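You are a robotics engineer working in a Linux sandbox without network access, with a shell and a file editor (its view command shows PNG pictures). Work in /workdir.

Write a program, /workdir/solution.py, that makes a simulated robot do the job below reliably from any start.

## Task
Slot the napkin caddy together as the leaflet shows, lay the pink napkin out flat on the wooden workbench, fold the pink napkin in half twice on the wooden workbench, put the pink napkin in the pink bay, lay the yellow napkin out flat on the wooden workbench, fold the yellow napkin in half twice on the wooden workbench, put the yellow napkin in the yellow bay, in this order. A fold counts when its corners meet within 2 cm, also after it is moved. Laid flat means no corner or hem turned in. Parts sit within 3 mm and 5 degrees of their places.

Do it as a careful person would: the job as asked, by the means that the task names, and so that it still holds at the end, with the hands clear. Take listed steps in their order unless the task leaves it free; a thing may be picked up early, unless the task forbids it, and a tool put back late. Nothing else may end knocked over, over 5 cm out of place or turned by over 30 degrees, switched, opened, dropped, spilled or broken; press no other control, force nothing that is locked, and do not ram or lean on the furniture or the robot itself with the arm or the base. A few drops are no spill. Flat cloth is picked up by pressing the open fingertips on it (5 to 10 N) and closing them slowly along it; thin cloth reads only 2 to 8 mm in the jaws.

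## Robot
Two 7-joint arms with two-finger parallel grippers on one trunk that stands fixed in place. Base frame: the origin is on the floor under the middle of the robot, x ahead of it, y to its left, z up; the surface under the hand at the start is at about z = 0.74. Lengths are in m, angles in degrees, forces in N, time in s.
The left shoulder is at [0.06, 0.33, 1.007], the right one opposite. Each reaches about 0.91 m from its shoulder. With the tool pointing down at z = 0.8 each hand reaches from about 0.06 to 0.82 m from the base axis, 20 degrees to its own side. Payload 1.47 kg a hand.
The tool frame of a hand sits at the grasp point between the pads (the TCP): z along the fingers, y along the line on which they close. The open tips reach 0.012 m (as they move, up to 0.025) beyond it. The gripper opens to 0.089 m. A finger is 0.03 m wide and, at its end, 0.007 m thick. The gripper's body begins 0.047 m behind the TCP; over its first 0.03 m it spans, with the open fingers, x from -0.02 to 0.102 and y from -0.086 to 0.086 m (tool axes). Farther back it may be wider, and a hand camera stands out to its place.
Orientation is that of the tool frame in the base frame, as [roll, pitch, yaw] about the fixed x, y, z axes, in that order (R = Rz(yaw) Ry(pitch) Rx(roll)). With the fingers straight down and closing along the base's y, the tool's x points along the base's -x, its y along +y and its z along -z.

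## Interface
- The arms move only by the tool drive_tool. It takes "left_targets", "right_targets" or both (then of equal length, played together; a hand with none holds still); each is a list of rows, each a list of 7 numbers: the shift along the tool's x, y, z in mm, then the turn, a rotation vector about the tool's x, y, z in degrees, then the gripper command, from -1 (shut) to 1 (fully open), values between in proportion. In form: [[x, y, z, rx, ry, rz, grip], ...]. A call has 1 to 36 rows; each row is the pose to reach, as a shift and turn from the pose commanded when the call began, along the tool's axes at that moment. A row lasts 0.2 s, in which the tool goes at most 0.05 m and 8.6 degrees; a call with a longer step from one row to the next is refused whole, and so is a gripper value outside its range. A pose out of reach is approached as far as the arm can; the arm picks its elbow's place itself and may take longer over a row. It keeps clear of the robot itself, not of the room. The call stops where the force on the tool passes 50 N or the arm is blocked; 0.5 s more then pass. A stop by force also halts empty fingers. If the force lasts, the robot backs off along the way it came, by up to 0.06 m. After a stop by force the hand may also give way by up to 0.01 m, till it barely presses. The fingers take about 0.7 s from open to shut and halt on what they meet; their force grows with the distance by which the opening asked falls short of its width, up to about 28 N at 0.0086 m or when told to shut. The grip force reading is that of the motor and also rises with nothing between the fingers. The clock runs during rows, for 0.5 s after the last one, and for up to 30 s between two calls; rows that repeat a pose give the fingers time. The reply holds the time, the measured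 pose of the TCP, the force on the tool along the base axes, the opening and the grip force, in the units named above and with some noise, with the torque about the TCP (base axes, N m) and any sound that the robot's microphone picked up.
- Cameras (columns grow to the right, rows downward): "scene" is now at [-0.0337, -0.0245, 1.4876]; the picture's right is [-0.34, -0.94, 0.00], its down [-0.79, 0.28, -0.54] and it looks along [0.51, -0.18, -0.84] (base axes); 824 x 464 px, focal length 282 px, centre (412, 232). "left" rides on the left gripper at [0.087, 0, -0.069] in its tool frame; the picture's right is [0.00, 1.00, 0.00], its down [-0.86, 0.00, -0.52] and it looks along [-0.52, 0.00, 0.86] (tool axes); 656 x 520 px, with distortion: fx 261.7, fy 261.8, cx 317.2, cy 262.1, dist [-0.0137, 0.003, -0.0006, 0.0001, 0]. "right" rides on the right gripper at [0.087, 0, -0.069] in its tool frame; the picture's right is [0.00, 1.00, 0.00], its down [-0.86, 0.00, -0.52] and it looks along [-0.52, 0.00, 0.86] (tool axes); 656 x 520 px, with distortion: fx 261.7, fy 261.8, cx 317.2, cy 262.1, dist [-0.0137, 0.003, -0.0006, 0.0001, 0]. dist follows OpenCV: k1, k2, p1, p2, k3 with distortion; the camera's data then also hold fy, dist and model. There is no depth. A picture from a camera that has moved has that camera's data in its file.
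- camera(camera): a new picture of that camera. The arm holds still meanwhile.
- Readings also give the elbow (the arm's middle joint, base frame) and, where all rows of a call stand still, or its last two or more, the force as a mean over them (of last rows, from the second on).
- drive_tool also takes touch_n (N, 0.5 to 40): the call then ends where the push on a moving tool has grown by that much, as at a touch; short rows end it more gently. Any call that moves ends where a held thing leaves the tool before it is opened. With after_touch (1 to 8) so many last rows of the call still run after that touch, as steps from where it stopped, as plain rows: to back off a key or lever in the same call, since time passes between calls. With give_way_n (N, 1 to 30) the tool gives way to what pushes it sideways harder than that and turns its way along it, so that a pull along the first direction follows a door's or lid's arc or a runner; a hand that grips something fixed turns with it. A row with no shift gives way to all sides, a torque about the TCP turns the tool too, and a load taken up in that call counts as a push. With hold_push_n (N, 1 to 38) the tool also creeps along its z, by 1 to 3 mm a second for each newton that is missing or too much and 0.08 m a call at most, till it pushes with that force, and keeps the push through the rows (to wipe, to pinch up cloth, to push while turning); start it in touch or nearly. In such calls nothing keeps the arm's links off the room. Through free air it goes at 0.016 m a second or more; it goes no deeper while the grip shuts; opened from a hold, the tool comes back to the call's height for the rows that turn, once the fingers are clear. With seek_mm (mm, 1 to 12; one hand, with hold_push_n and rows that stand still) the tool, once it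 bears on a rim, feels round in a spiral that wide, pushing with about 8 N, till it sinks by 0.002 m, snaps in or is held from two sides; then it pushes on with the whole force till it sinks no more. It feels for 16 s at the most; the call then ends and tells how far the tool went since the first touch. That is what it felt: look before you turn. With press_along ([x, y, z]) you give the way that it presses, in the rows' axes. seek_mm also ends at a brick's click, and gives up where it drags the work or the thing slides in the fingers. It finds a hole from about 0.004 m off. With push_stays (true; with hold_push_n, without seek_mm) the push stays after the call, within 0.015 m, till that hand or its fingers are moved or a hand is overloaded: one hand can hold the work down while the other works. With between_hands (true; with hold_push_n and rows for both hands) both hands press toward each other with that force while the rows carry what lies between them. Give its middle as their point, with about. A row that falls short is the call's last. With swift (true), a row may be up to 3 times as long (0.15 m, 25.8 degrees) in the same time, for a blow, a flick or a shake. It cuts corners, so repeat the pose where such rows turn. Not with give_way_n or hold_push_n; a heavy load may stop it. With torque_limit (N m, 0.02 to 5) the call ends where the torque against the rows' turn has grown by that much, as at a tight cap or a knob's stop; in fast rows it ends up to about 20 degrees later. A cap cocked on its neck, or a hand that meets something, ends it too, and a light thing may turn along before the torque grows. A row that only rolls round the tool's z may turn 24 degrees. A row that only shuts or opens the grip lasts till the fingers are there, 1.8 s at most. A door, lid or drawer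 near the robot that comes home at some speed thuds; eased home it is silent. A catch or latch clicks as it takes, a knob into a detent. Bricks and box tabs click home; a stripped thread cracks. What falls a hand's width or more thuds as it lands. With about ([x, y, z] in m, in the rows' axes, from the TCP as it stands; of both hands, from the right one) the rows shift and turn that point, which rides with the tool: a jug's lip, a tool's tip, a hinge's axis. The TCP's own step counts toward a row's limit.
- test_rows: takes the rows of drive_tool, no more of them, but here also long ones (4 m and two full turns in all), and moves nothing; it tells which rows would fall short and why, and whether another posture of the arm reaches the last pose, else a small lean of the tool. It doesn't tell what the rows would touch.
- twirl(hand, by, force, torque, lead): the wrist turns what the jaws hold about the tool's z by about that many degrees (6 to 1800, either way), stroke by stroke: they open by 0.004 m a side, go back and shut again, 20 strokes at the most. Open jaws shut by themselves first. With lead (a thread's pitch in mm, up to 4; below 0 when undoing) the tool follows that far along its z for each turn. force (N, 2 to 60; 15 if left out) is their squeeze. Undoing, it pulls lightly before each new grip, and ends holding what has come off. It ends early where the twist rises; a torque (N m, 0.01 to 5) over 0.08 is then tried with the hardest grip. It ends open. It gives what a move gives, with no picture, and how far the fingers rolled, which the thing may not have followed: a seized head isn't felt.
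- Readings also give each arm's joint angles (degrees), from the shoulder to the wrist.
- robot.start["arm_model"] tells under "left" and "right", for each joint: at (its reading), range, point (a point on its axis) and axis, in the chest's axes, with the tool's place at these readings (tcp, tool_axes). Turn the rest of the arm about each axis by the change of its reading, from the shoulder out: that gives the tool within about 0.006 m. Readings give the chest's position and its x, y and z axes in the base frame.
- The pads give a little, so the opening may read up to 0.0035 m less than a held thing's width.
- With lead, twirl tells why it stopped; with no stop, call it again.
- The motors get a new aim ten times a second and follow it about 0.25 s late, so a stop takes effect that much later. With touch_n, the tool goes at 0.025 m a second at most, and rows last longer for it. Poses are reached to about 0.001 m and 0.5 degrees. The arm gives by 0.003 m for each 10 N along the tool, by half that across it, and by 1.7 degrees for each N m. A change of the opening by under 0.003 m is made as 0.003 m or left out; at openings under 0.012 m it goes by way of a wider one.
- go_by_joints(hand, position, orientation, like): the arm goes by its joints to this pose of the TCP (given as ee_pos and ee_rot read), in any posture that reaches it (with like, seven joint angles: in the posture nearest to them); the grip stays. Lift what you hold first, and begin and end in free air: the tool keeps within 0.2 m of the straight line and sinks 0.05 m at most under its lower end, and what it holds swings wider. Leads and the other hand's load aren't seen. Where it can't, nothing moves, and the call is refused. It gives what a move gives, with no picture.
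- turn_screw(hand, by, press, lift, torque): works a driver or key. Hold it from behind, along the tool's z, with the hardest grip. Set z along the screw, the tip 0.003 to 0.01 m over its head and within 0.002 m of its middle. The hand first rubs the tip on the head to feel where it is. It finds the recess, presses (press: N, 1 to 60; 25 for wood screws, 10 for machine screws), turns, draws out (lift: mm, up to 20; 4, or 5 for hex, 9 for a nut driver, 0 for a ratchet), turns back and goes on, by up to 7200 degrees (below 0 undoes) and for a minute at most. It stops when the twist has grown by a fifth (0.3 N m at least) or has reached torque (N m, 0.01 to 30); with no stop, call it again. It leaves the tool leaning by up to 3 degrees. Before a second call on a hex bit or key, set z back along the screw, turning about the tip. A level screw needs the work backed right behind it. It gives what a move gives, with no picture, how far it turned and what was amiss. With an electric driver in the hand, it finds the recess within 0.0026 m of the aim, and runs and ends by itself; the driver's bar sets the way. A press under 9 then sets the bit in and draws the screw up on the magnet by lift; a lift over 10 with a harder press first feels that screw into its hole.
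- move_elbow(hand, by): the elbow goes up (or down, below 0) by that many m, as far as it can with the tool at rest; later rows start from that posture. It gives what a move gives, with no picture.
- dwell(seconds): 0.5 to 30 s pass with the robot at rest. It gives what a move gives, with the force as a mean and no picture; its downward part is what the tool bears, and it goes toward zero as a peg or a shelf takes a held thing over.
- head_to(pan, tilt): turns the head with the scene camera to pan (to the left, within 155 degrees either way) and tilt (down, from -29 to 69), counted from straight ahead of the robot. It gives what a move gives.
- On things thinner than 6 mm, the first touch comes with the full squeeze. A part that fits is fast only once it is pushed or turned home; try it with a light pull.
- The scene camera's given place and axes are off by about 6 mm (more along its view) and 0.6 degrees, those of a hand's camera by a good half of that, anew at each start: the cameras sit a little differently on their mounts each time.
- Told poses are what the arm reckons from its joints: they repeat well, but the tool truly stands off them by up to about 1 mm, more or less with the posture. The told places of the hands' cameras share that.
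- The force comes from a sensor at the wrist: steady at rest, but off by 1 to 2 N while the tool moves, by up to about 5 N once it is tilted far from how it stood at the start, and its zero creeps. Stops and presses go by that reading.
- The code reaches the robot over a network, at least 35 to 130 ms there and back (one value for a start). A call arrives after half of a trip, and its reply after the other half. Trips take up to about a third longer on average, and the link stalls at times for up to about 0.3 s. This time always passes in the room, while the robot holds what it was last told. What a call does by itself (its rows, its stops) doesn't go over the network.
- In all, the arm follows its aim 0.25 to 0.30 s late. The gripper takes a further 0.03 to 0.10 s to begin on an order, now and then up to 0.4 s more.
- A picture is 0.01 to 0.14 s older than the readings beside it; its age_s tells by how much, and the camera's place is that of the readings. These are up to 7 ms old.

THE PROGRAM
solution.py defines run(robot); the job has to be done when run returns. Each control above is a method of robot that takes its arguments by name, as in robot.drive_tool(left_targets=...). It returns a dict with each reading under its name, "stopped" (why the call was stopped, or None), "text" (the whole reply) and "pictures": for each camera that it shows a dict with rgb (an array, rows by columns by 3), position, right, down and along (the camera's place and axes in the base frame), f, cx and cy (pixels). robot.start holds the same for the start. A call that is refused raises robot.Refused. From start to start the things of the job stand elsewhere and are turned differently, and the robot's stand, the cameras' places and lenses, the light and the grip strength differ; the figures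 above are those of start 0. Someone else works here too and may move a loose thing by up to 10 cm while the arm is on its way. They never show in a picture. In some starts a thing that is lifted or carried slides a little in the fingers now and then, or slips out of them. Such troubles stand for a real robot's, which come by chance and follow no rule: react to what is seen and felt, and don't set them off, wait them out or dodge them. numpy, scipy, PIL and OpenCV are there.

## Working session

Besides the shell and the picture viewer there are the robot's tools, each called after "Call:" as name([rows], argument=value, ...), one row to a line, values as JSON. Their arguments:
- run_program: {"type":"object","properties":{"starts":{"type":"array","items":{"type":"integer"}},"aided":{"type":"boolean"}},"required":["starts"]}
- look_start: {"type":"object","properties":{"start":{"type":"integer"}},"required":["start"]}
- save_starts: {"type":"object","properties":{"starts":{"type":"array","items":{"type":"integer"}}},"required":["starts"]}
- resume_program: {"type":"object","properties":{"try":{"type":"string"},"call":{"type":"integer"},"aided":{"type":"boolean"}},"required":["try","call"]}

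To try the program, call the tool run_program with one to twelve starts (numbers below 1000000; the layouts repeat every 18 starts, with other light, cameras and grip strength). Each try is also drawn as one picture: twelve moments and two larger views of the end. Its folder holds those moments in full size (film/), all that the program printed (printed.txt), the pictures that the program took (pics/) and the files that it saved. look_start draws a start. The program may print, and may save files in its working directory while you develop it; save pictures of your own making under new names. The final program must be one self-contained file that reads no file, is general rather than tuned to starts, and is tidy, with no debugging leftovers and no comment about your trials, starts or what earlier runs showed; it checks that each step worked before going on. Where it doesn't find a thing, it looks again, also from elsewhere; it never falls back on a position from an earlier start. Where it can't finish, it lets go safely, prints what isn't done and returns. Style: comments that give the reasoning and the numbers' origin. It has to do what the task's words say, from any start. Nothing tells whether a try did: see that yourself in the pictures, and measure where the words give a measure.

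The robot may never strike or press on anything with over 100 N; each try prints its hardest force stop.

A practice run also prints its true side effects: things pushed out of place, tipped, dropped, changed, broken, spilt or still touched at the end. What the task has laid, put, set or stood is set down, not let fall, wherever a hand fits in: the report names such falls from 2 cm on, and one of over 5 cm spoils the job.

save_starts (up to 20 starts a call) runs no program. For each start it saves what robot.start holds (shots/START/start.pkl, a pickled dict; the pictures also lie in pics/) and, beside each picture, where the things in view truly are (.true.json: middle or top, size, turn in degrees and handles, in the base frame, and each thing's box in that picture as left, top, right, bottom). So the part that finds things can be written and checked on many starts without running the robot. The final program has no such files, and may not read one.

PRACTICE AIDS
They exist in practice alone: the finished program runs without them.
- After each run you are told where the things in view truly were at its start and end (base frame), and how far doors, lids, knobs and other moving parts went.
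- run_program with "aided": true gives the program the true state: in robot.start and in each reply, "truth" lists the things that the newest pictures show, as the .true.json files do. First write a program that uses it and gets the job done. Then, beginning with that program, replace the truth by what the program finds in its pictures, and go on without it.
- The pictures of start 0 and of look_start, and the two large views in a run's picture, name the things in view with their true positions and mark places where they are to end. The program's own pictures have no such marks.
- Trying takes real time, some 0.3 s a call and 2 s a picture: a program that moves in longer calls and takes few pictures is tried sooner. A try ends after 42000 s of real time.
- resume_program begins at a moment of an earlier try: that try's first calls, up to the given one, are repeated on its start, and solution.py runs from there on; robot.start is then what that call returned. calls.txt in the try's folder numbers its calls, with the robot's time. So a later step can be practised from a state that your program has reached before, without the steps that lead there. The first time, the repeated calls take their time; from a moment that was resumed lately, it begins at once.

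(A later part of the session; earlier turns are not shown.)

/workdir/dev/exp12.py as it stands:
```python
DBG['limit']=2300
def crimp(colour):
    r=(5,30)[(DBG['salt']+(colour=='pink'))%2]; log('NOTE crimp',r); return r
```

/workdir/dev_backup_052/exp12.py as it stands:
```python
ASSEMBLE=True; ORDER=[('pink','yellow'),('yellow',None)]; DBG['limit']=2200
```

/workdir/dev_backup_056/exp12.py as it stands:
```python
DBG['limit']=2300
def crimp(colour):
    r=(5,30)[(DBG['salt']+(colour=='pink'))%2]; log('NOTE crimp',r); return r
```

Call:
run_program(starts=[132,133,134,135,136,137,138,139,140,141,142,143], aided=true)

```text
start 132: the program ran to its end; ended at 1177 s after 642 calls; force stops 0; side effects: none; picture: runs/056_start132/film.png
truly, at the start (base frame, m): caddy side middle [0.48, -0.504, 0.762], turned -81.0 degrees; caddy side middle [0.472, -0.454, 0.762], turned 99.0 degrees; caddy end board middle [0.598, -0.053, 0.776], turned -76.0 degrees; caddy end board middle [0.656, -0.038, 0.776], turned -76.0 degrees; caddy divider middle [0.714, -0.023, 0.796], turned -76.0 degrees; pink napkin middle [0.404, 0.313, 0.758], its own corners [[0.383, 0.335, 0.741], [0.336, 0.262, 0.744], [0.456, 0.229, 0.741], [0.469, 0.423, 0.738]], 35% lying open; wooden workbench top [0.648, -0.36, 0.74], turned -90.0 degrees; pink bay top [0.389, -0.29, 0.748], turned -90.0 degrees; yellow napkin middle [0.631, 0.215, 0.756], its own corners [[0.659, 0.316, 0.742], [0.635, 0.251, 0.741], [0.581, 0.11, 0.741], [0.583, 0.24, 0.744]], 26% lying open; yellow bay top [0.556, -0.29, 0.748], turned -90.0 degrees; napkin caddy middle [0.473, -0.29, 0.756], turned -90.0 degrees; board tray middle [0.656, -0.038, 0.751], turned -76.0 degrees; narrow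 tray middle [0.476, -0.479, 0.747], turned -81.0 degrees
truly, at the end (base frame, m): caddy side middle [0.474, -0.377, 0.764], turned -90.0 degrees; caddy side middle [0.474, -0.203, 0.764], turned 90.0 degrees; caddy end board middle [0.307, -0.292, 0.778], turned -90.0 degrees; caddy end board middle [0.641, -0.289, 0.778], turned -90.0 degrees; caddy divider middle [0.474, -0.29, 0.798], turned -90.0 degrees; pink napkin middle [0.399, -0.291, 0.752], its own corners [[0.458, -0.35, 0.751], [0.462, -0.351, 0.749], [0.451, -0.357, 0.75], [0.454, -0.351, 0.749]], 27% lying open; wooden workbench top [0.648, -0.36, 0.74], turned -90.0 degrees; pink bay top [0.39, -0.29, 0.748], turned -90.0 degrees; yellow napkin middle [0.559, -0.284, 0.751], its own corners [[0.501, -0.222, 0.749], [0.5, -0.224, 0.749], [0.494, -0.228, 0.751], [0.493, -0.226, 0.75]], 27% lying open; yellow bay top [0.557, -0.29, 0.748], turned -90.0 degrees; narrow tray middle [0.476, -0.479, 0.747], turned -81.0 degrees; napkin caddy middle [0.474, -0.29, 0.756], turned -90.0 degrees

start 133: the program ran to its end; ended at 1430 s after 795 calls; force stops 0; side effects: none; picture: runs/056_start133/film.png
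truly, at the start (base frame, m): caddy side middle [0.512, -0.466, 0.762], turned -80.0 degrees; caddy side middle [0.504, -0.417, 0.762], turned 100.0 degrees; caddy end board middle [0.614, 0.0, 0.776], turned -82.0 degrees; caddy end board middle [0.673, 0.009, 0.776], turned -82.0 degrees; caddy divider middle [0.733, 0.018, 0.796], turned -82.0 degrees; pink napkin middle [0.356, 0.361, 0.758], its own corners [[0.327, 0.359, 0.741], [0.326, 0.279, 0.742], [0.413, 0.398, 0.74], [0.335, 0.44, 0.741]], 26% lying open; wooden workbench top [0.648, -0.31, 0.74], turned -90.0 degrees; pink bay top [0.39, -0.24, 0.748], turned -90.0 degrees; yellow napkin middle [0.626, 0.293, 0.754], its own corners [[0.63, 0.404, 0.741], [0.603, 0.331, 0.741], [0.621, 0.192, 0.741], [0.606, 0.198, 0.757]], 28% lying open; yellow bay top [0.557, -0.24, 0.748], turned -90.0 degrees; napkin caddy middle [0.473, -0.24, 0.756], turned -90.0 degrees; narrow tray middle [0.508, -0.442, 0.747], turned -80.0 degrees; board tray middle [0.673, 0.009, 0.751], turned -82.0 degrees
truly, at the end (base frame, m): caddy side middle [0.475, -0.327, 0.764], turned -90.0 degrees; caddy side middle [0.475, -0.153, 0.764], turned 90.0 degrees; caddy end board middle [0.308, -0.241, 0.778], turned -90.0 degrees; caddy end board middle [0.642, -0.24, 0.778], turned -90.0 degrees; caddy divider middle [0.475, -0.239, 0.798], turned -90.0 degrees; pink napkin middle [0.392, -0.243, 0.752], its own corners [[0.454, -0.305, 0.756], [0.447, -0.306, 0.751], [0.445, -0.307, 0.749], [0.455, -0.303, 0.749]], 27% lying open; wooden workbench top [0.648, -0.31, 0.74], turned -90.0 degrees; pink bay top [0.391, -0.24, 0.748], turned -90.0 degrees; yellow napkin middle [0.557, -0.237, 0.752], its own corners [[0.498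, -0.176, 0.749], [0.504, -0.173, 0.751], [0.495, -0.175, 0.752], [0.497, -0.176, 0.763]], 26% lying open; yellow bay top [0.558, -0.24, 0.748], turned -90.0 degrees; narrow tray middle [0.508, -0.441, 0.747], turned -80.0 degrees

start 134: the program ran to its end; ended at 1678 s after 923 calls; force stops 0; side effects: none; picture: runs/056_start134/film.png
truly, at the start (base frame, m): caddy side middle [0.443, -0.466, 0.762], turned -78.0 degrees; caddy side middle [0.433, -0.417, 0.762], turned 102.0 degrees; caddy end board middle [0.518, 0.023, 0.776], turned -87.0 degrees; caddy end board middle [0.578, 0.026, 0.776], turned -87.0 degrees; caddy divider middle [0.638, 0.029, 0.796], turned -87.0 degrees; pink napkin middle [0.339, 0.346, 0.754], its own corners [[0.312, 0.355, 0.741], [0.309, 0.287, 0.741], [0.407, 0.301, 0.741], [0.34, 0.477, 0.731]], 35% lying open; wooden workbench top [0.598, -0.31, 0.74], turned -90.0 degrees; pink bay top [0.315, -0.21, 0.748], turned -95.0 degrees; yellow napkin middle [0.577, 0.254, 0.753], its own corners [[0.659, 0.335, 0.749], [0.598, 0.313, 0.741], [0.474, 0.14, 0.742], [0.606, 0.238, 0.751]], 26% lying open; yellow bay top [0.481, -0.224, 0.748], turned -95.0 degrees; napkin caddy middle [0.398, -0.217, 0.756], turned -95.0 degrees; narrow tray middle [0.438, -0.442, 0.747], turned -78.0 degrees; board tray middle [0.578, 0.026, 0.751], turned -87.0 degrees; leaflet middle [0.82, -0.124, 0.873], turned -93.0 degrees
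truly, at the end (base frame, m): caddy side middle [0.393, -0.304, 0.764], turned -95.0 degrees; caddy side middle [0.407, -0.131, 0.764], turned 85.0 degrees; caddy end board middle [0.234, -0.205, 0.778], turned -95.0 degrees; caddy end board middle [0.567, -0.23, 0.778], turned -95.0 degrees; caddy divider middle [0.4, -0.218, 0.798], turned -95.0 degrees; pink napkin middle [0.314, -0.213, 0.752], its own corners [[0.368, -0.273, 0.763], [0.369, -0.273, 0.749], [0.364, -0.281, 0.749], [0.371, -0.276, 0.76]], 26% lying open; pink bay top [0.316, -0.211, 0.748], turned -95.0 degrees; yellow napkin middle [0.479, -0.224, 0.751], its own corners [[0.427, -0.154, 0.749], [0.428, -0.166, 0.757], [0.422, -0.158, 0.752], [0.43, -0.154, 0.749]], 27% lying open; yellow bay top [0.483, -0.225, 0.748], turned -95.0 degrees; narrow tray middle [0.438, -0.442, 0.747], turned -78.0 degrees; napkin caddy middle [0.4, -0.218, 0.756], turned -95.0 degrees

start 135: the program ran to its end; ended at 2336 s after 1259 calls; force stops 0; side effects: none; picture: runs/056_start135/film.png
truly, at the start (base frame, m): caddy side middle [0.468, -0.451, 0.762], turned -93.0 degrees; caddy side middle [0.471, -0.401, 0.762], turned 87.0 degrees; caddy end board middle [0.564, -0.002, 0.776], turned -86.0 degrees; caddy end board middle [0.623, 0.002, 0.776], turned -86.0 degrees; caddy divider middle [0.683, 0.005, 0.796], turned -86.0 degrees; pink napkin middle [0.346, 0.275, 0.758], its own corners [[0.335, 0.306, 0.741], [0.301, 0.245, 0.743], [0.395, 0.231, 0.741], [0.406, 0.343, 0.741]], 25% lying open; wooden workbench top [0.598, -0.31, 0.74], turned -90.0 degrees; pink bay top [0.471, -0.232, 0.748], turned -88.0 degrees; yellow napkin middle [0.566, 0.237, 0.751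], its own corners [[0.641, 0.334, 0.742], [0.584, 0.298, 0.741], [0.451, 0.143, 0.741], [0.645, 0.198, 0.742]], 34% lying open; yellow bay top [0.637, -0.224, 0.748], turned -88.0 degrees; napkin caddy middle [0.554, -0.228, 0.756], turned -88.0 degrees; narrow tray middle [0.469, -0.426, 0.747], turned -93.0 degrees; board tray middle [0.623, 0.002, 0.751], turned -86.0 degrees
truly, at the end (base frame, m): caddy side middle [0.558, -0.315, 0.764], turned -87.0 degrees; caddy side middle [0.551, -0.141, 0.764], turned 93.0 degrees; caddy end board middle [0.388, -0.237, 0.778], turned -88.0 degrees; caddy end board middle [0.721, -0.221, 0.778], turned -88.0 degrees; caddy divider middle [0.555, -0.228, 0.798], turned -88.0 degrees; pink napkin middle [0.342, 0.126, 0.743], its own corners [[0.468, 0.0, 0.741], [0.217, 0.004, 0.747], [0.222, 0.255, 0.744], [0.457, 0.247, 0.752]], 95% lying open; pink bay top [0.471, -0.232, 0.748], turned -88.0 degrees; yellow napkin middle [0.574, 0.234, 0.751], its own corners [[0.64, 0.335, 0.742], [0.584, 0.298, 0.741], [0.493, 0.132, 0.741], [0.655, 0.205, 0.742]], 32% lying open; narrow tray middle [0.469, -0.427, 0.747], turned -93.0 degrees
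Not done: lay out, fold and put away the pink napkin; lay out, fold and put away the yellow napkin (dev time limit).

start 136: the program ran to its end; ended at 1995 s after 1084 calls; force stops 0; side effects: none; picture: runs/056_start136/film.png
truly, at the start (base frame, m): caddy side middle [0.426, -0.446, 0.762], turned -88.0 degrees; caddy side middle [0.425, -0.396, 0.762], turned 92.0 degrees; caddy end board middle [0.55, 0.02, 0.776], turned -109.0 degrees; caddy end board middle [0.607, 0.0, 0.776], turned -109.0 degrees; caddy divider middle [0.663, -0.02, 0.796], turned -109.0 degrees; pink napkin middle [0.345, 0.291, 0.758], its own corners [[0.329, 0.295, 0.741], [0.32, 0.224, 0.741], [0.42, 0.267, 0.74], [0.342, 0.423, 0.741]], 35% lying open; wooden workbench top [0.598, -0.31, 0.74], turned -90.0 degrees; pink bay top [0.339, -0.24, 0.748], turned -90.0 degrees; yellow napkin middle [0.61, 0.263, 0.756], its own corners [[0.662, 0.373, 0.759], [0.615, 0.306, 0.741], [0.519, 0.169, 0.741], [0.662, 0.263, 0.754]], 25% lying open; yellow bay top [0.506, -0.24, 0.748], turned -90.0 degrees; napkin caddy middle [0.423, -0.24, 0.756], turned -90.0 degrees; narrow tray middle [0.426, -0.421, 0.747], turned -88.0 degrees; board tray middle [0.607, 0.0, 0.751], turned -109.0 degrees
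truly, at the end (base frame, m): caddy side middle [0.424, -0.327, 0.764], turned -90.0 degrees; caddy side middle [0.424, -0.153, 0.764], turned 90.0 degrees; caddy end board middle [0.257, -0.241, 0.778], turned -90.0 degrees; caddy end board middle [0.591, -0.239, 0.778], turned -90.0 degrees; caddy divider middle [0.424, -0.24, 0.798], turned -90.0 degrees; pink napkin middle [0.343, -0.243, 0.752], its own corners [[0.4, -0.303, 0.757], [0.375, -0.279, 0.75], [0.399, -0.305, 0.749], [0.408, -0.302, 0.749]], 26% lying open; wooden workbench top [0.598, -0.31, 0.74], turned -90.0 degrees; pink bay top [0.34, -0.24, 0.748], turned -90.0 degrees; yellow napkin middle [0.507, -0.228, 0.751], its own corners [[0.446, -0.168, 0.749], [0.442, -0.175, 0.756], [0.45, -0.167, 0.749], [0.448, -0.167, 0.749]], 26% lying open; yellow bay top [0.507, -0.24, 0.748], turned -90.0 degrees; narrow tray middle [0.426, -0.421, 0.747], turned -88.0 degrees; napkin caddy middle [0.424, -0.24, 0.756], turned -90.0 degrees

start 137: the program ran to its end; ended at 190 s after 123 calls; force stops 0; side effects: none; picture: runs/056_start137/film.png
truly, at the start (base frame, m): caddy side middle [0.468, -0.49, 0.762], turned -90.0 degrees; caddy side middle [0.468, -0.44, 0.762], turned 90.0 degrees; caddy end board middle [0.571, -0.029, 0.776], turned -89.0 degrees; caddy end board middle [0.631, -0.028, 0.776], turned -89.0 degrees; caddy divider middle [0.691, -0.028, 0.796], turned -89.0 degrees; pink napkin middle [0.283, 0.268, 0.763], its own corners [[0.307, 0.266, 0.751], [0.271, 0.194, 0.745], [0.341, 0.222, 0.741], [0.336, 0.329, 0.741]], 21% lying open; wooden workbench top [0.598, -0.36, 0.74], turned -90.0 degrees; pink bay top [0.482, -0.282, 0.748],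 turned 93.0 degrees; yellow napkin middle [0.485, 0.229, 0.752], its own corners [[0.556, 0.327, 0.752], [0.521, 0.268, 0.741], [0.389, 0.121, 0.741], [0.485, 0.282, 0.756]], 30% lying open; yellow bay top [0.316, -0.29, 0.748], turned 93.0 degrees; napkin caddy middle [0.399, -0.286, 0.756], turned 93.0 degrees; narrow tray middle [0.468, -0.465, 0.747], turned -90.0 degrees; board tray middle [0.631, -0.028, 0.751], turned -89.0 degrees; leaflet middle [0.875, -0.116, 0.873], turned -90.0 degrees
truly, at the end (base frame, m): caddy side middle [0.468, -0.49, 0.762], turned -90.0 degrees; caddy side middle [0.468, -0.44, 0.762], turned 90.0 degrees; caddy end board middle [0.571, -0.029, 0.776], turned -89.0 degrees; caddy end board middle [0.631, -0.028, 0.776], turned -89.0 degrees; caddy divider middle [0.691, -0.028, 0.796], turned -89.0 degrees; pink napkin middle [0.283, 0.268, 0.763], its own corners [[0.307, 0.266, 0.751], [0.271, 0.194, 0.745], [0.341, 0.222, 0.741], [0.336, 0.329, 0.741]], 21% lying open; wooden workbench top [0.598, -0.36, 0.74], turned -90.0 degrees; pink bay top [0.482, -0.282, 0.748], turned 93.0 degrees; yellow napkin middle [0.485, 0.229, 0.752], its own corners [[0.556, 0.327, 0.752], [0.521, 0.268, 0.741], [0.389, 0.121, 0.741], [0.485, 0.282, 0.756]], 30% lying open; yellow bay top [0.316, -0.29, 0.748], turned 93.0 degrees; narrow tray middle [0.468, -0.465, 0.747], turned -90.0 degrees; napkin caddy middle [0.399, -0.286, 0.756], turned 93.0 degrees
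Not done: slot the caddy together; lay out, fold and put away the pink napkin; lay out, fold and put away the yellow napkin (the hand cameras could not be calibrated).

start 138: the program ran to its end; ended at 2330 s after 1290 calls; force stops 0; side effects: none; picture: runs/056_start138/film.png
truly, at the start (base frame, m): caddy side middle [0.412, -0.651, 0.762], turned -91.0 degrees; caddy side middle [0.414, -0.601, 0.762], turned 89.0 degrees; caddy end board middle [0.543, -0.17, 0.776], turned -90.0 degrees; caddy end board middle [0.603, -0.17, 0.776], turned -90.0 degrees; caddy divider middle [0.663, -0.17, 0.796], turned -90.0 degrees; pink napkin middle [0.377, 0.083, 0.758], its own corners [[0.348, 0.072, 0.741], [0.3, 0.033, 0.742], [0.385, 0.015, 0.741], [0.453, 0.19, 0.742]], 31% lying open; wooden workbench top [0.598, -0.51, 0.74], turned -90.0 degrees; pink bay top [0.366, -0.399, 0.748], turned -102.0 degrees; yellow napkin middle [0.571, 0.121, 0.756], its own corners [[0.608, 0.228, 0.753], [0.58, 0.17, 0.741], [0.482, 0.016, 0.741], [0.56, 0.151, 0.777]], 22% lying open; yellow bay top [0.53, -0.433, 0.748], turned -102.0 degrees; napkin caddy middle [0.448, -0.416, 0.756], turned -102.0 degrees; narrow tray middle [0.413, -0.626, 0.747], turned -91.0 degrees; board tray middle [0.603, -0.17, 0.751], turned -90.0 degrees; leaflet middle [0.813, -0.243, 0.873], turned -89.0 degrees
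truly, at the end (base frame, m): caddy side middle [0.431, -0.502, 0.764], turned -102.0 degrees; caddy side middle [0.467, -0.331, 0.764], turned 78.0 degrees; caddy end board middle [0.613, -0.45, 0.778], turned -102.0 degrees; caddy end board middle [0.285, -0.382, 0.778], turned -102.0 degrees; caddy divider middle [0.449, -0.417, 0.798], turned -102.0 degrees; pink napkin middle [0.368, -0.406, 0.752], its own corners [[0.415, -0.478, 0.755], [0.419, -0.47, 0.749], [0.409, -0.479, 0.75], [0.419, -0.474, 0.756]], 26% lying open; wooden workbench top [0.598, -0.51, 0.74], turned -90.0 degrees; pink bay top [0.367, -0.399, 0.748], turned -102.0 degrees; yellow napkin middle [0.412, -0.091, 0.746], its own corners [[0.275, -0.046, 0.759], [0.371, -0.209, 0.741], [0.369, -0.123, 0.743], [0.461, 0.03, 0.764]], 58% lying open; yellow bay top [0.531, -0.433, 0.748], turned -102.0 degrees; narrow tray middle [0.413, -0.626, 0.747], turned -91.0 degrees; napkin caddy middle [0.449, -0.416, 0.756], turned -102.0 degrees
Not done: lay out, fold and put away the yellow napkin (dev time limit).

start 139: the program ran to its end; ended at 1562 s after 869 calls; force stops 0; side effects: none; picture: runs/056_start139/film.png
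truly, at the start (base frame, m): caddy side middle [0.496, -0.418, 0.762], turned -95.0 degrees; caddy side middle [0.5, -0.368, 0.762], turned 85.0 degrees; caddy end board middle [0.596, 0.027, 0.776], turned -78.0 degrees; caddy end board middle [0.654, 0.04, 0.776], turned -78.0 degrees; caddy divider middle [0.713, 0.052, 0.796], turned -78.0 degrees; pink napkin middle [0.358, 0.397, 0.757], its own corners [[0.323, 0.418, 0.741], [0.324, 0.327, 0.744], [0.426, 0.416, 0.741], [0.366, 0.498, 0.741]], 27% lying open; wooden workbench top [0.648, -0.26, 0.74], turned -90.0 degrees; pink bay top [0.389, -0.19, 0.748], turned -90.0 degrees; yellow napkin middle [0.614, 0.359, 0.761], its own corners [[0.634, 0.469, 0.753], [0.629, 0.394, 0.741], [0.556, 0.257, 0.741], [0.614, 0.412, 0.778]], 23% lying open; yellow bay top [0.556, -0.19, 0.748], turned -90.0 degrees; napkin caddy middle [0.473, -0.19, 0.756], turned -90.0 degrees; narrow tray middle [0.498, -0.393, 0.747], turned -95.0 degrees; board tray middle [0.654, 0.04, 0.751], turned -78.0 degrees
truly, at the end (base frame, m): caddy side middle [0.474, -0.277, 0.764], turned -90.0 degrees; caddy side middle [0.474, -0.103, 0.764], turned 90.0 degrees; caddy end board middle [0.307, -0.191, 0.778], turned -90.0 degrees; caddy end board middle [0.641, -0.191, 0.778], turned -90.0 degrees; caddy divider middle [0.474, -0.191, 0.798], turned -90.0 degrees; pink napkin middle [0.391, -0.19, 0.752], its own corners [[0.446, -0.253, 0.75], [0.452, -0.251, 0.749], [0.451, -0.251, 0.757], [0.453, -0.251, 0.753]], 27% lying open; wooden workbench top [0.648, -0.26, 0.74], turned -90.0 degrees; pink bay top [0.39, -0.19, 0.748], turned -90.0 degrees; yellow napkin middle [0.556, -0.179, 0.752], its own corners [[0.49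, -0.13, 0.754], [0.5, -0.137, 0.75], [0.496, -0.121, 0.75], [0.499, -0.12, 0.749]], 27% lying open; yellow bay top [0.557, -0.19, 0.748], turned -90.0 degrees; narrow tray middle [0.498, -0.394, 0.747], turned -95.0 degrees

start 140: the program ran to its end; ended at 1166 s after 674 calls; force stops 0; side effects: none; picture: runs/056_start140/film.png
truly, at the start (base frame, m): caddy side middle [0.517, -0.445, 0.762], turned -89.0 degrees; caddy side middle [0.517, -0.395, 0.762], turned 91.0 degrees; caddy end board middle [0.648, 0.022, 0.776], turned -103.0 degrees; caddy end board middle [0.706, 0.008, 0.776], turned -103.0 degrees; caddy divider middle [0.765, -0.005, 0.796], turned -103.0 degrees; pink napkin middle [0.451, 0.324, 0.758], its own corners [[0.44, 0.317, 0.744], [0.382, 0.256, 0.751], [0.488, 0.257, 0.741], [0.531, 0.432, 0.741]], 36% lying open; wooden workbench top [0.698, -0.31, 0.74], turned -90.0 degrees; pink bay top [0.439, -0.24, 0.748], turned -90.0 degrees; yellow napkin middle [0.725, 0.288, 0.755], its own corners [[0.774, 0.382, 0.755], [0.74, 0.326, 0.741], [0.639, 0.191, 0.741], [0.768, 0.342, 0.785]], 25% lying open; yellow bay top [0.606, -0.24, 0.748], turned -90.0 degrees; napkin caddy middle [0.523, -0.24, 0.756], turned -90.0 degrees
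truly, at the end (base frame, m): caddy side middle [0.524, -0.328, 0.764], turned -90.0 degrees; caddy side middle [0.524, -0.153, 0.764], turned 90.0 degrees; caddy end board middle [0.357, -0.242, 0.778], turned -90.0 degrees; caddy end board middle [0.691, -0.241, 0.778], turned -90.0 degrees; caddy divider middle [0.523, -0.241, 0.798], turned -90.0 degrees; pink napkin middle [0.439, -0.241, 0.752], its own corners [[0.5, -0.303, 0.756], [0.492, -0.302, 0.755], [0.5, -0.301, 0.749], [0.497, -0.304, 0.75]], 25% lying open; wooden workbench top [0.698, -0.31, 0.74], turned -90.0 degrees; pink bay top [0.44, -0.24, 0.748], turned -90.0 degrees; yellow napkin middle [0.609, -0.236, 0.752], its own corners [[0.555, -0.172, 0.749], [0.552, -0.175, 0.749], [0.549, -0.175, 0.751], [0.546, -0.176, 0.75]], 26% lying open; narrow tray middle [0.517, -0.419, 0.747], turned -89.0 degrees

start 141: the program ran to its end; ended at 1196 s after 590 calls; force stops 0; side effects: none; picture: runs/056_start141/film.png
truly, at the start (base frame, m): caddy side middle [0.482, -0.497, 0.762], turned -90.0 degrees; caddy side middle [0.482, -0.447, 0.762], turned 90.0 degrees; caddy end board middle [0.57, -0.039, 0.776], turned -90.0 degrees; caddy end board middle [0.63, -0.039, 0.776], turned -90.0 degrees; caddy divider middle [0.69, -0.039, 0.796], turned -90.0 degrees; pink napkin middle [0.375, 0.245, 0.764], its own corners [[0.355, 0.245, 0.741], [0.325, 0.181, 0.743], [0.38, 0.2, 0.741], [0.388, 0.342, 0.741]], 19% lying open; wooden workbench top [0.648, -0.36, 0.74], turned -90.0 degrees; pink bay top [0.389, -0.29, 0.748], turned -90.0 degrees; yellow napkin middle [0.615, 0.284, 0.76], its own corners [[0.643, 0.381, 0.741], [0.617, 0.324, 0.741], [0.561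, 0.173, 0.741], [0.643, 0.338, 0.776]], 21% lying open; yellow bay top [0.556, -0.29, 0.748], turned -90.0 degrees; napkin caddy middle [0.473, -0.29, 0.756], turned -90.0 degrees; board tray middle [0.63, -0.039, 0.751], turned -90.0 degrees; narrow tray middle [0.482, -0.472, 0.747], turned -90.0 degrees
truly, at the end (base frame, m): caddy side middle [0.474, -0.377, 0.764], turned -90.0 degrees; caddy side middle [0.474, -0.203, 0.764], turned 90.0 degrees; caddy end board middle [0.307, -0.292, 0.778], turned -90.0 degrees; caddy end board middle [0.641, -0.289, 0.778], turned -90.0 degrees; caddy divider middle [0.474, -0.29, 0.798], turned -90.0 degrees; pink napkin middle [0.425, 0.185, 0.742], its own corners [[0.297, 0.303, 0.741], [0.501, 0.31, 0.753], [0.469, 0.074, 0.743], [0.331, 0.063, 0.754]], 81% lying open; wooden workbench top [0.648, -0.36, 0.74], turned -90.0 degrees; pink bay top [0.39, -0.29, 0.748], turned -90.0 degrees; yellow napkin middle [0.615, 0.284, 0.76], its own corners [[0.643, 0.381, 0.741], [0.617, 0.324, 0.741], [0.561, 0.173, 0.741], [0.643, 0.338, 0.776]], 21% lying open; yellow bay top [0.557, -0.29, 0.748], turned -90.0 degrees; narrow tray middle [0.482, -0.473, 0.747], turned -90.0 degrees; napkin caddy middle [0.474, -0.29, 0.756], turned -90.0 degrees
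Not done: lay out, fold and put away the pink napkin; lay out, fold and put away the yellow napkin (the pink napkin could not be laid flat).

start 142: the program ran to its end; ended at 2306 s after 1275 calls; force stops 0; side effects: none; picture: runs/056_start142/film.png
truly, at the start (base frame, m): caddy side middle [0.464, -0.469, 0.762], turned -84.0 degrees; caddy side middle [0.459, -0.419, 0.762], turned 96.0 degrees; caddy end board middle [0.541, -0.022, 0.776], turned -80.0 degrees; caddy end board middle [0.6, -0.012, 0.776], turned -80.0 degrees; caddy divider middle [0.659, -0.001, 0.796], turned -80.0 degrees; pink napkin middle [0.344, 0.329, 0.76], its own corners [[0.316, 0.347, 0.741], [0.279, 0.285, 0.742], [0.377, 0.278, 0.74], [0.373, 0.424, 0.741]], 28% lying open; wooden workbench top [0.598, -0.31, 0.74], turned -90.0 degrees; pink bay top [0.339, -0.24, 0.748], turned -90.0 degrees; yellow napkin middle [0.544, 0.315, 0.753], its own corners [[0.552, 0.43, 0.769], [0.538, 0.368, 0.741], [0.48, 0.197, 0.755], [0.605, 0.344, 0.741]], 30% lying open; yellow bay top [0.506, -0.24, 0.748], turned -90.0 degrees; napkin caddy middle [0.423, -0.24, 0.756], turned -90.0 degrees; board tray middle [0.6, -0.012, 0.751], turned -80.0 degrees; narrow tray middle [0.462, -0.444, 0.747], turned -84.0 degrees
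truly, at the end (base frame, m): caddy side middle [0.424, -0.328, 0.764], turned -90.0 degrees; caddy side middle [0.424, -0.154, 0.764], turned 90.0 degrees; caddy end board middle [0.257, -0.243, 0.778], turned -90.0 degrees; caddy end board middle [0.591, -0.24, 0.778], turned -90.0 degrees; caddy divider middle [0.424, -0.241, 0.798], turned -90.0 degrees; pink napkin middle [0.403, 0.117, 0.747], its own corners [[0.431, -0.001, 0.75], [0.439, 0.231, 0.756], [0.476, 0.209, 0.773], [0.355, 0.024, 0.76]], 41% lying open; wooden workbench top [0.598, -0.31, 0.74], turned -90.0 degrees; pink bay top [0.34, -0.241, 0.748], turned -90.0 degrees; yellow napkin middle [0.545, 0.315, 0.752], its own corners [[0.552, 0.43, 0.769], [0.538, 0.368, 0.741], [0.486, 0.189, 0.752], [0.607, 0.344, 0.741]], 30% lying open; yellow bay top [0.507, -0.241, 0.748], turned -90.0 degrees; narrow tray middle [0.462, -0.445, 0.747], turned -84.0 degrees; napkin caddy middle [0.423, -0.241, 0.756], turned -90.0 degrees
Not done: lay out, fold and put away the pink napkin; lay out, fold and put away the yellow napkin (dev time limit).

start 143: the program ran to its end; ended at 2019 s after 1052 calls; force stops 0; side effects: none; picture: runs/056_start143/film.png
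truly, at the start (base frame, m): caddy side middle [0.419, -0.454, 0.762], turned -86.0 degrees; caddy side middle [0.415, -0.404, 0.762], turned 94.0 degrees; caddy end board middle [0.547, 0.009, 0.776], turned -90.0 degrees; caddy end board middle [0.607, 0.009, 0.776], turned -90.0 degrees; caddy divider middle [0.667, 0.009, 0.796], turned -90.0 degrees; pink napkin middle [0.35, 0.296, 0.756], its own corners [[0.349, 0.317, 0.741], [0.338, 0.249, 0.741], [0.425, 0.206, 0.742], [0.384, 0.396, 0.741]], 29% lying open; wooden workbench top [0.598, -0.31, 0.74], turned -90.0 degrees; pink bay top [0.339, -0.24, 0.748], turned -90.0 degrees; yellow napkin middle [0.605, 0.267, 0.752], its own corners [[0.632, 0.382, 0.758], [0.611, 0.313, 0.741], [0.525, 0.181, 0.769], [0.682, 0.284, 0.741]], 30% lying open; yellow bay top [0.506, -0.24, 0.748], turned -90.0 degrees; napkin caddy middle [0.423, -0.24, 0.756], turned -90.0 degrees; board tray middle [0.607, 0.009, 0.751], turned -90.0 degrees; narrow tray middle [0.417, -0.429, 0.747], turned -86.0 degrees; leaflet middle [0.856, -0.084, 0.873], turned -83.0 degrees
truly, at the end (base frame, m): caddy side middle [0.424, -0.328, 0.764], turned -90.0 degrees; caddy side middle [0.424, -0.153, 0.764], turned 90.0 degrees; caddy end board middle [0.258, -0.242, 0.778], turned -90.0 degrees; caddy end board middle [0.592, -0.24, 0.778], turned -90.0 degrees; caddy divider middle [0.425, -0.24, 0.798], turned -90.0 degrees; pink napkin middle [0.344, -0.244, 0.753], its own corners [[0.399, -0.304, 0.751], [0.404, -0.306, 0.749], [0.397, -0.304, 0.76], [0.4, -0.307, 0.754]], 26% lying open; wooden workbench top [0.598, -0.31, 0.74], turned -90.0 degrees; pink bay top [0.34, -0.241, 0.748], turned -90.0 degrees; yellow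 napkin middle [0.347, 0.11, 0.743], its own corners [[0.461, 0.233, 0.747], [0.463, 0.009, 0.754], [0.222, 0.006, 0.741], [0.246, 0.208, 0.762]], 84% lying open; yellow bay top [0.507, -0.241, 0.748], turned -90.0 degrees; narrow tray middle [0.417, -0.43, 0.747], turned -86.0 degrees; napkin caddy middle [0.424, -0.241, 0.756], turned -90.0 degrees
Not done: lay out, fold and put away the yellow napkin (the yellow napkin could not be laid flat).
```

```bash
cd /workdir; wc -l dev/p*.py dev/dbg.py dev/exp12.py; ls runs | tail -30
```

```text
   175 dev/p1_core.py
   128 dev/p2_camera.py
    86 dev/p3_hands.py
   174 dev/p4_shapes.py
   358 dev/p5_assembly.py
   188 dev/p6_outline.py
   286 dev/p7_cloth.py
   451 dev/p7_flatten.py
   273 dev/p8_fold.py
    38 dev/p9_run.py
    60 dev/dbg.py
     3 dev/exp12.py
  2220 total
052_start116
052_start117
052_start118
052_start119
053_start8
054_start120
054_start121
054_start122
054_start123
054_start124
054_start125
054_start126
054_start127
054_start128
054_start129
054_start130
054_start131
055_start109
056_start132
056_start133
056_start134
056_start135
056_start136
056_start137
056_start138
056_start139
056_start140
056_start141
056_start142
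056_start143
```

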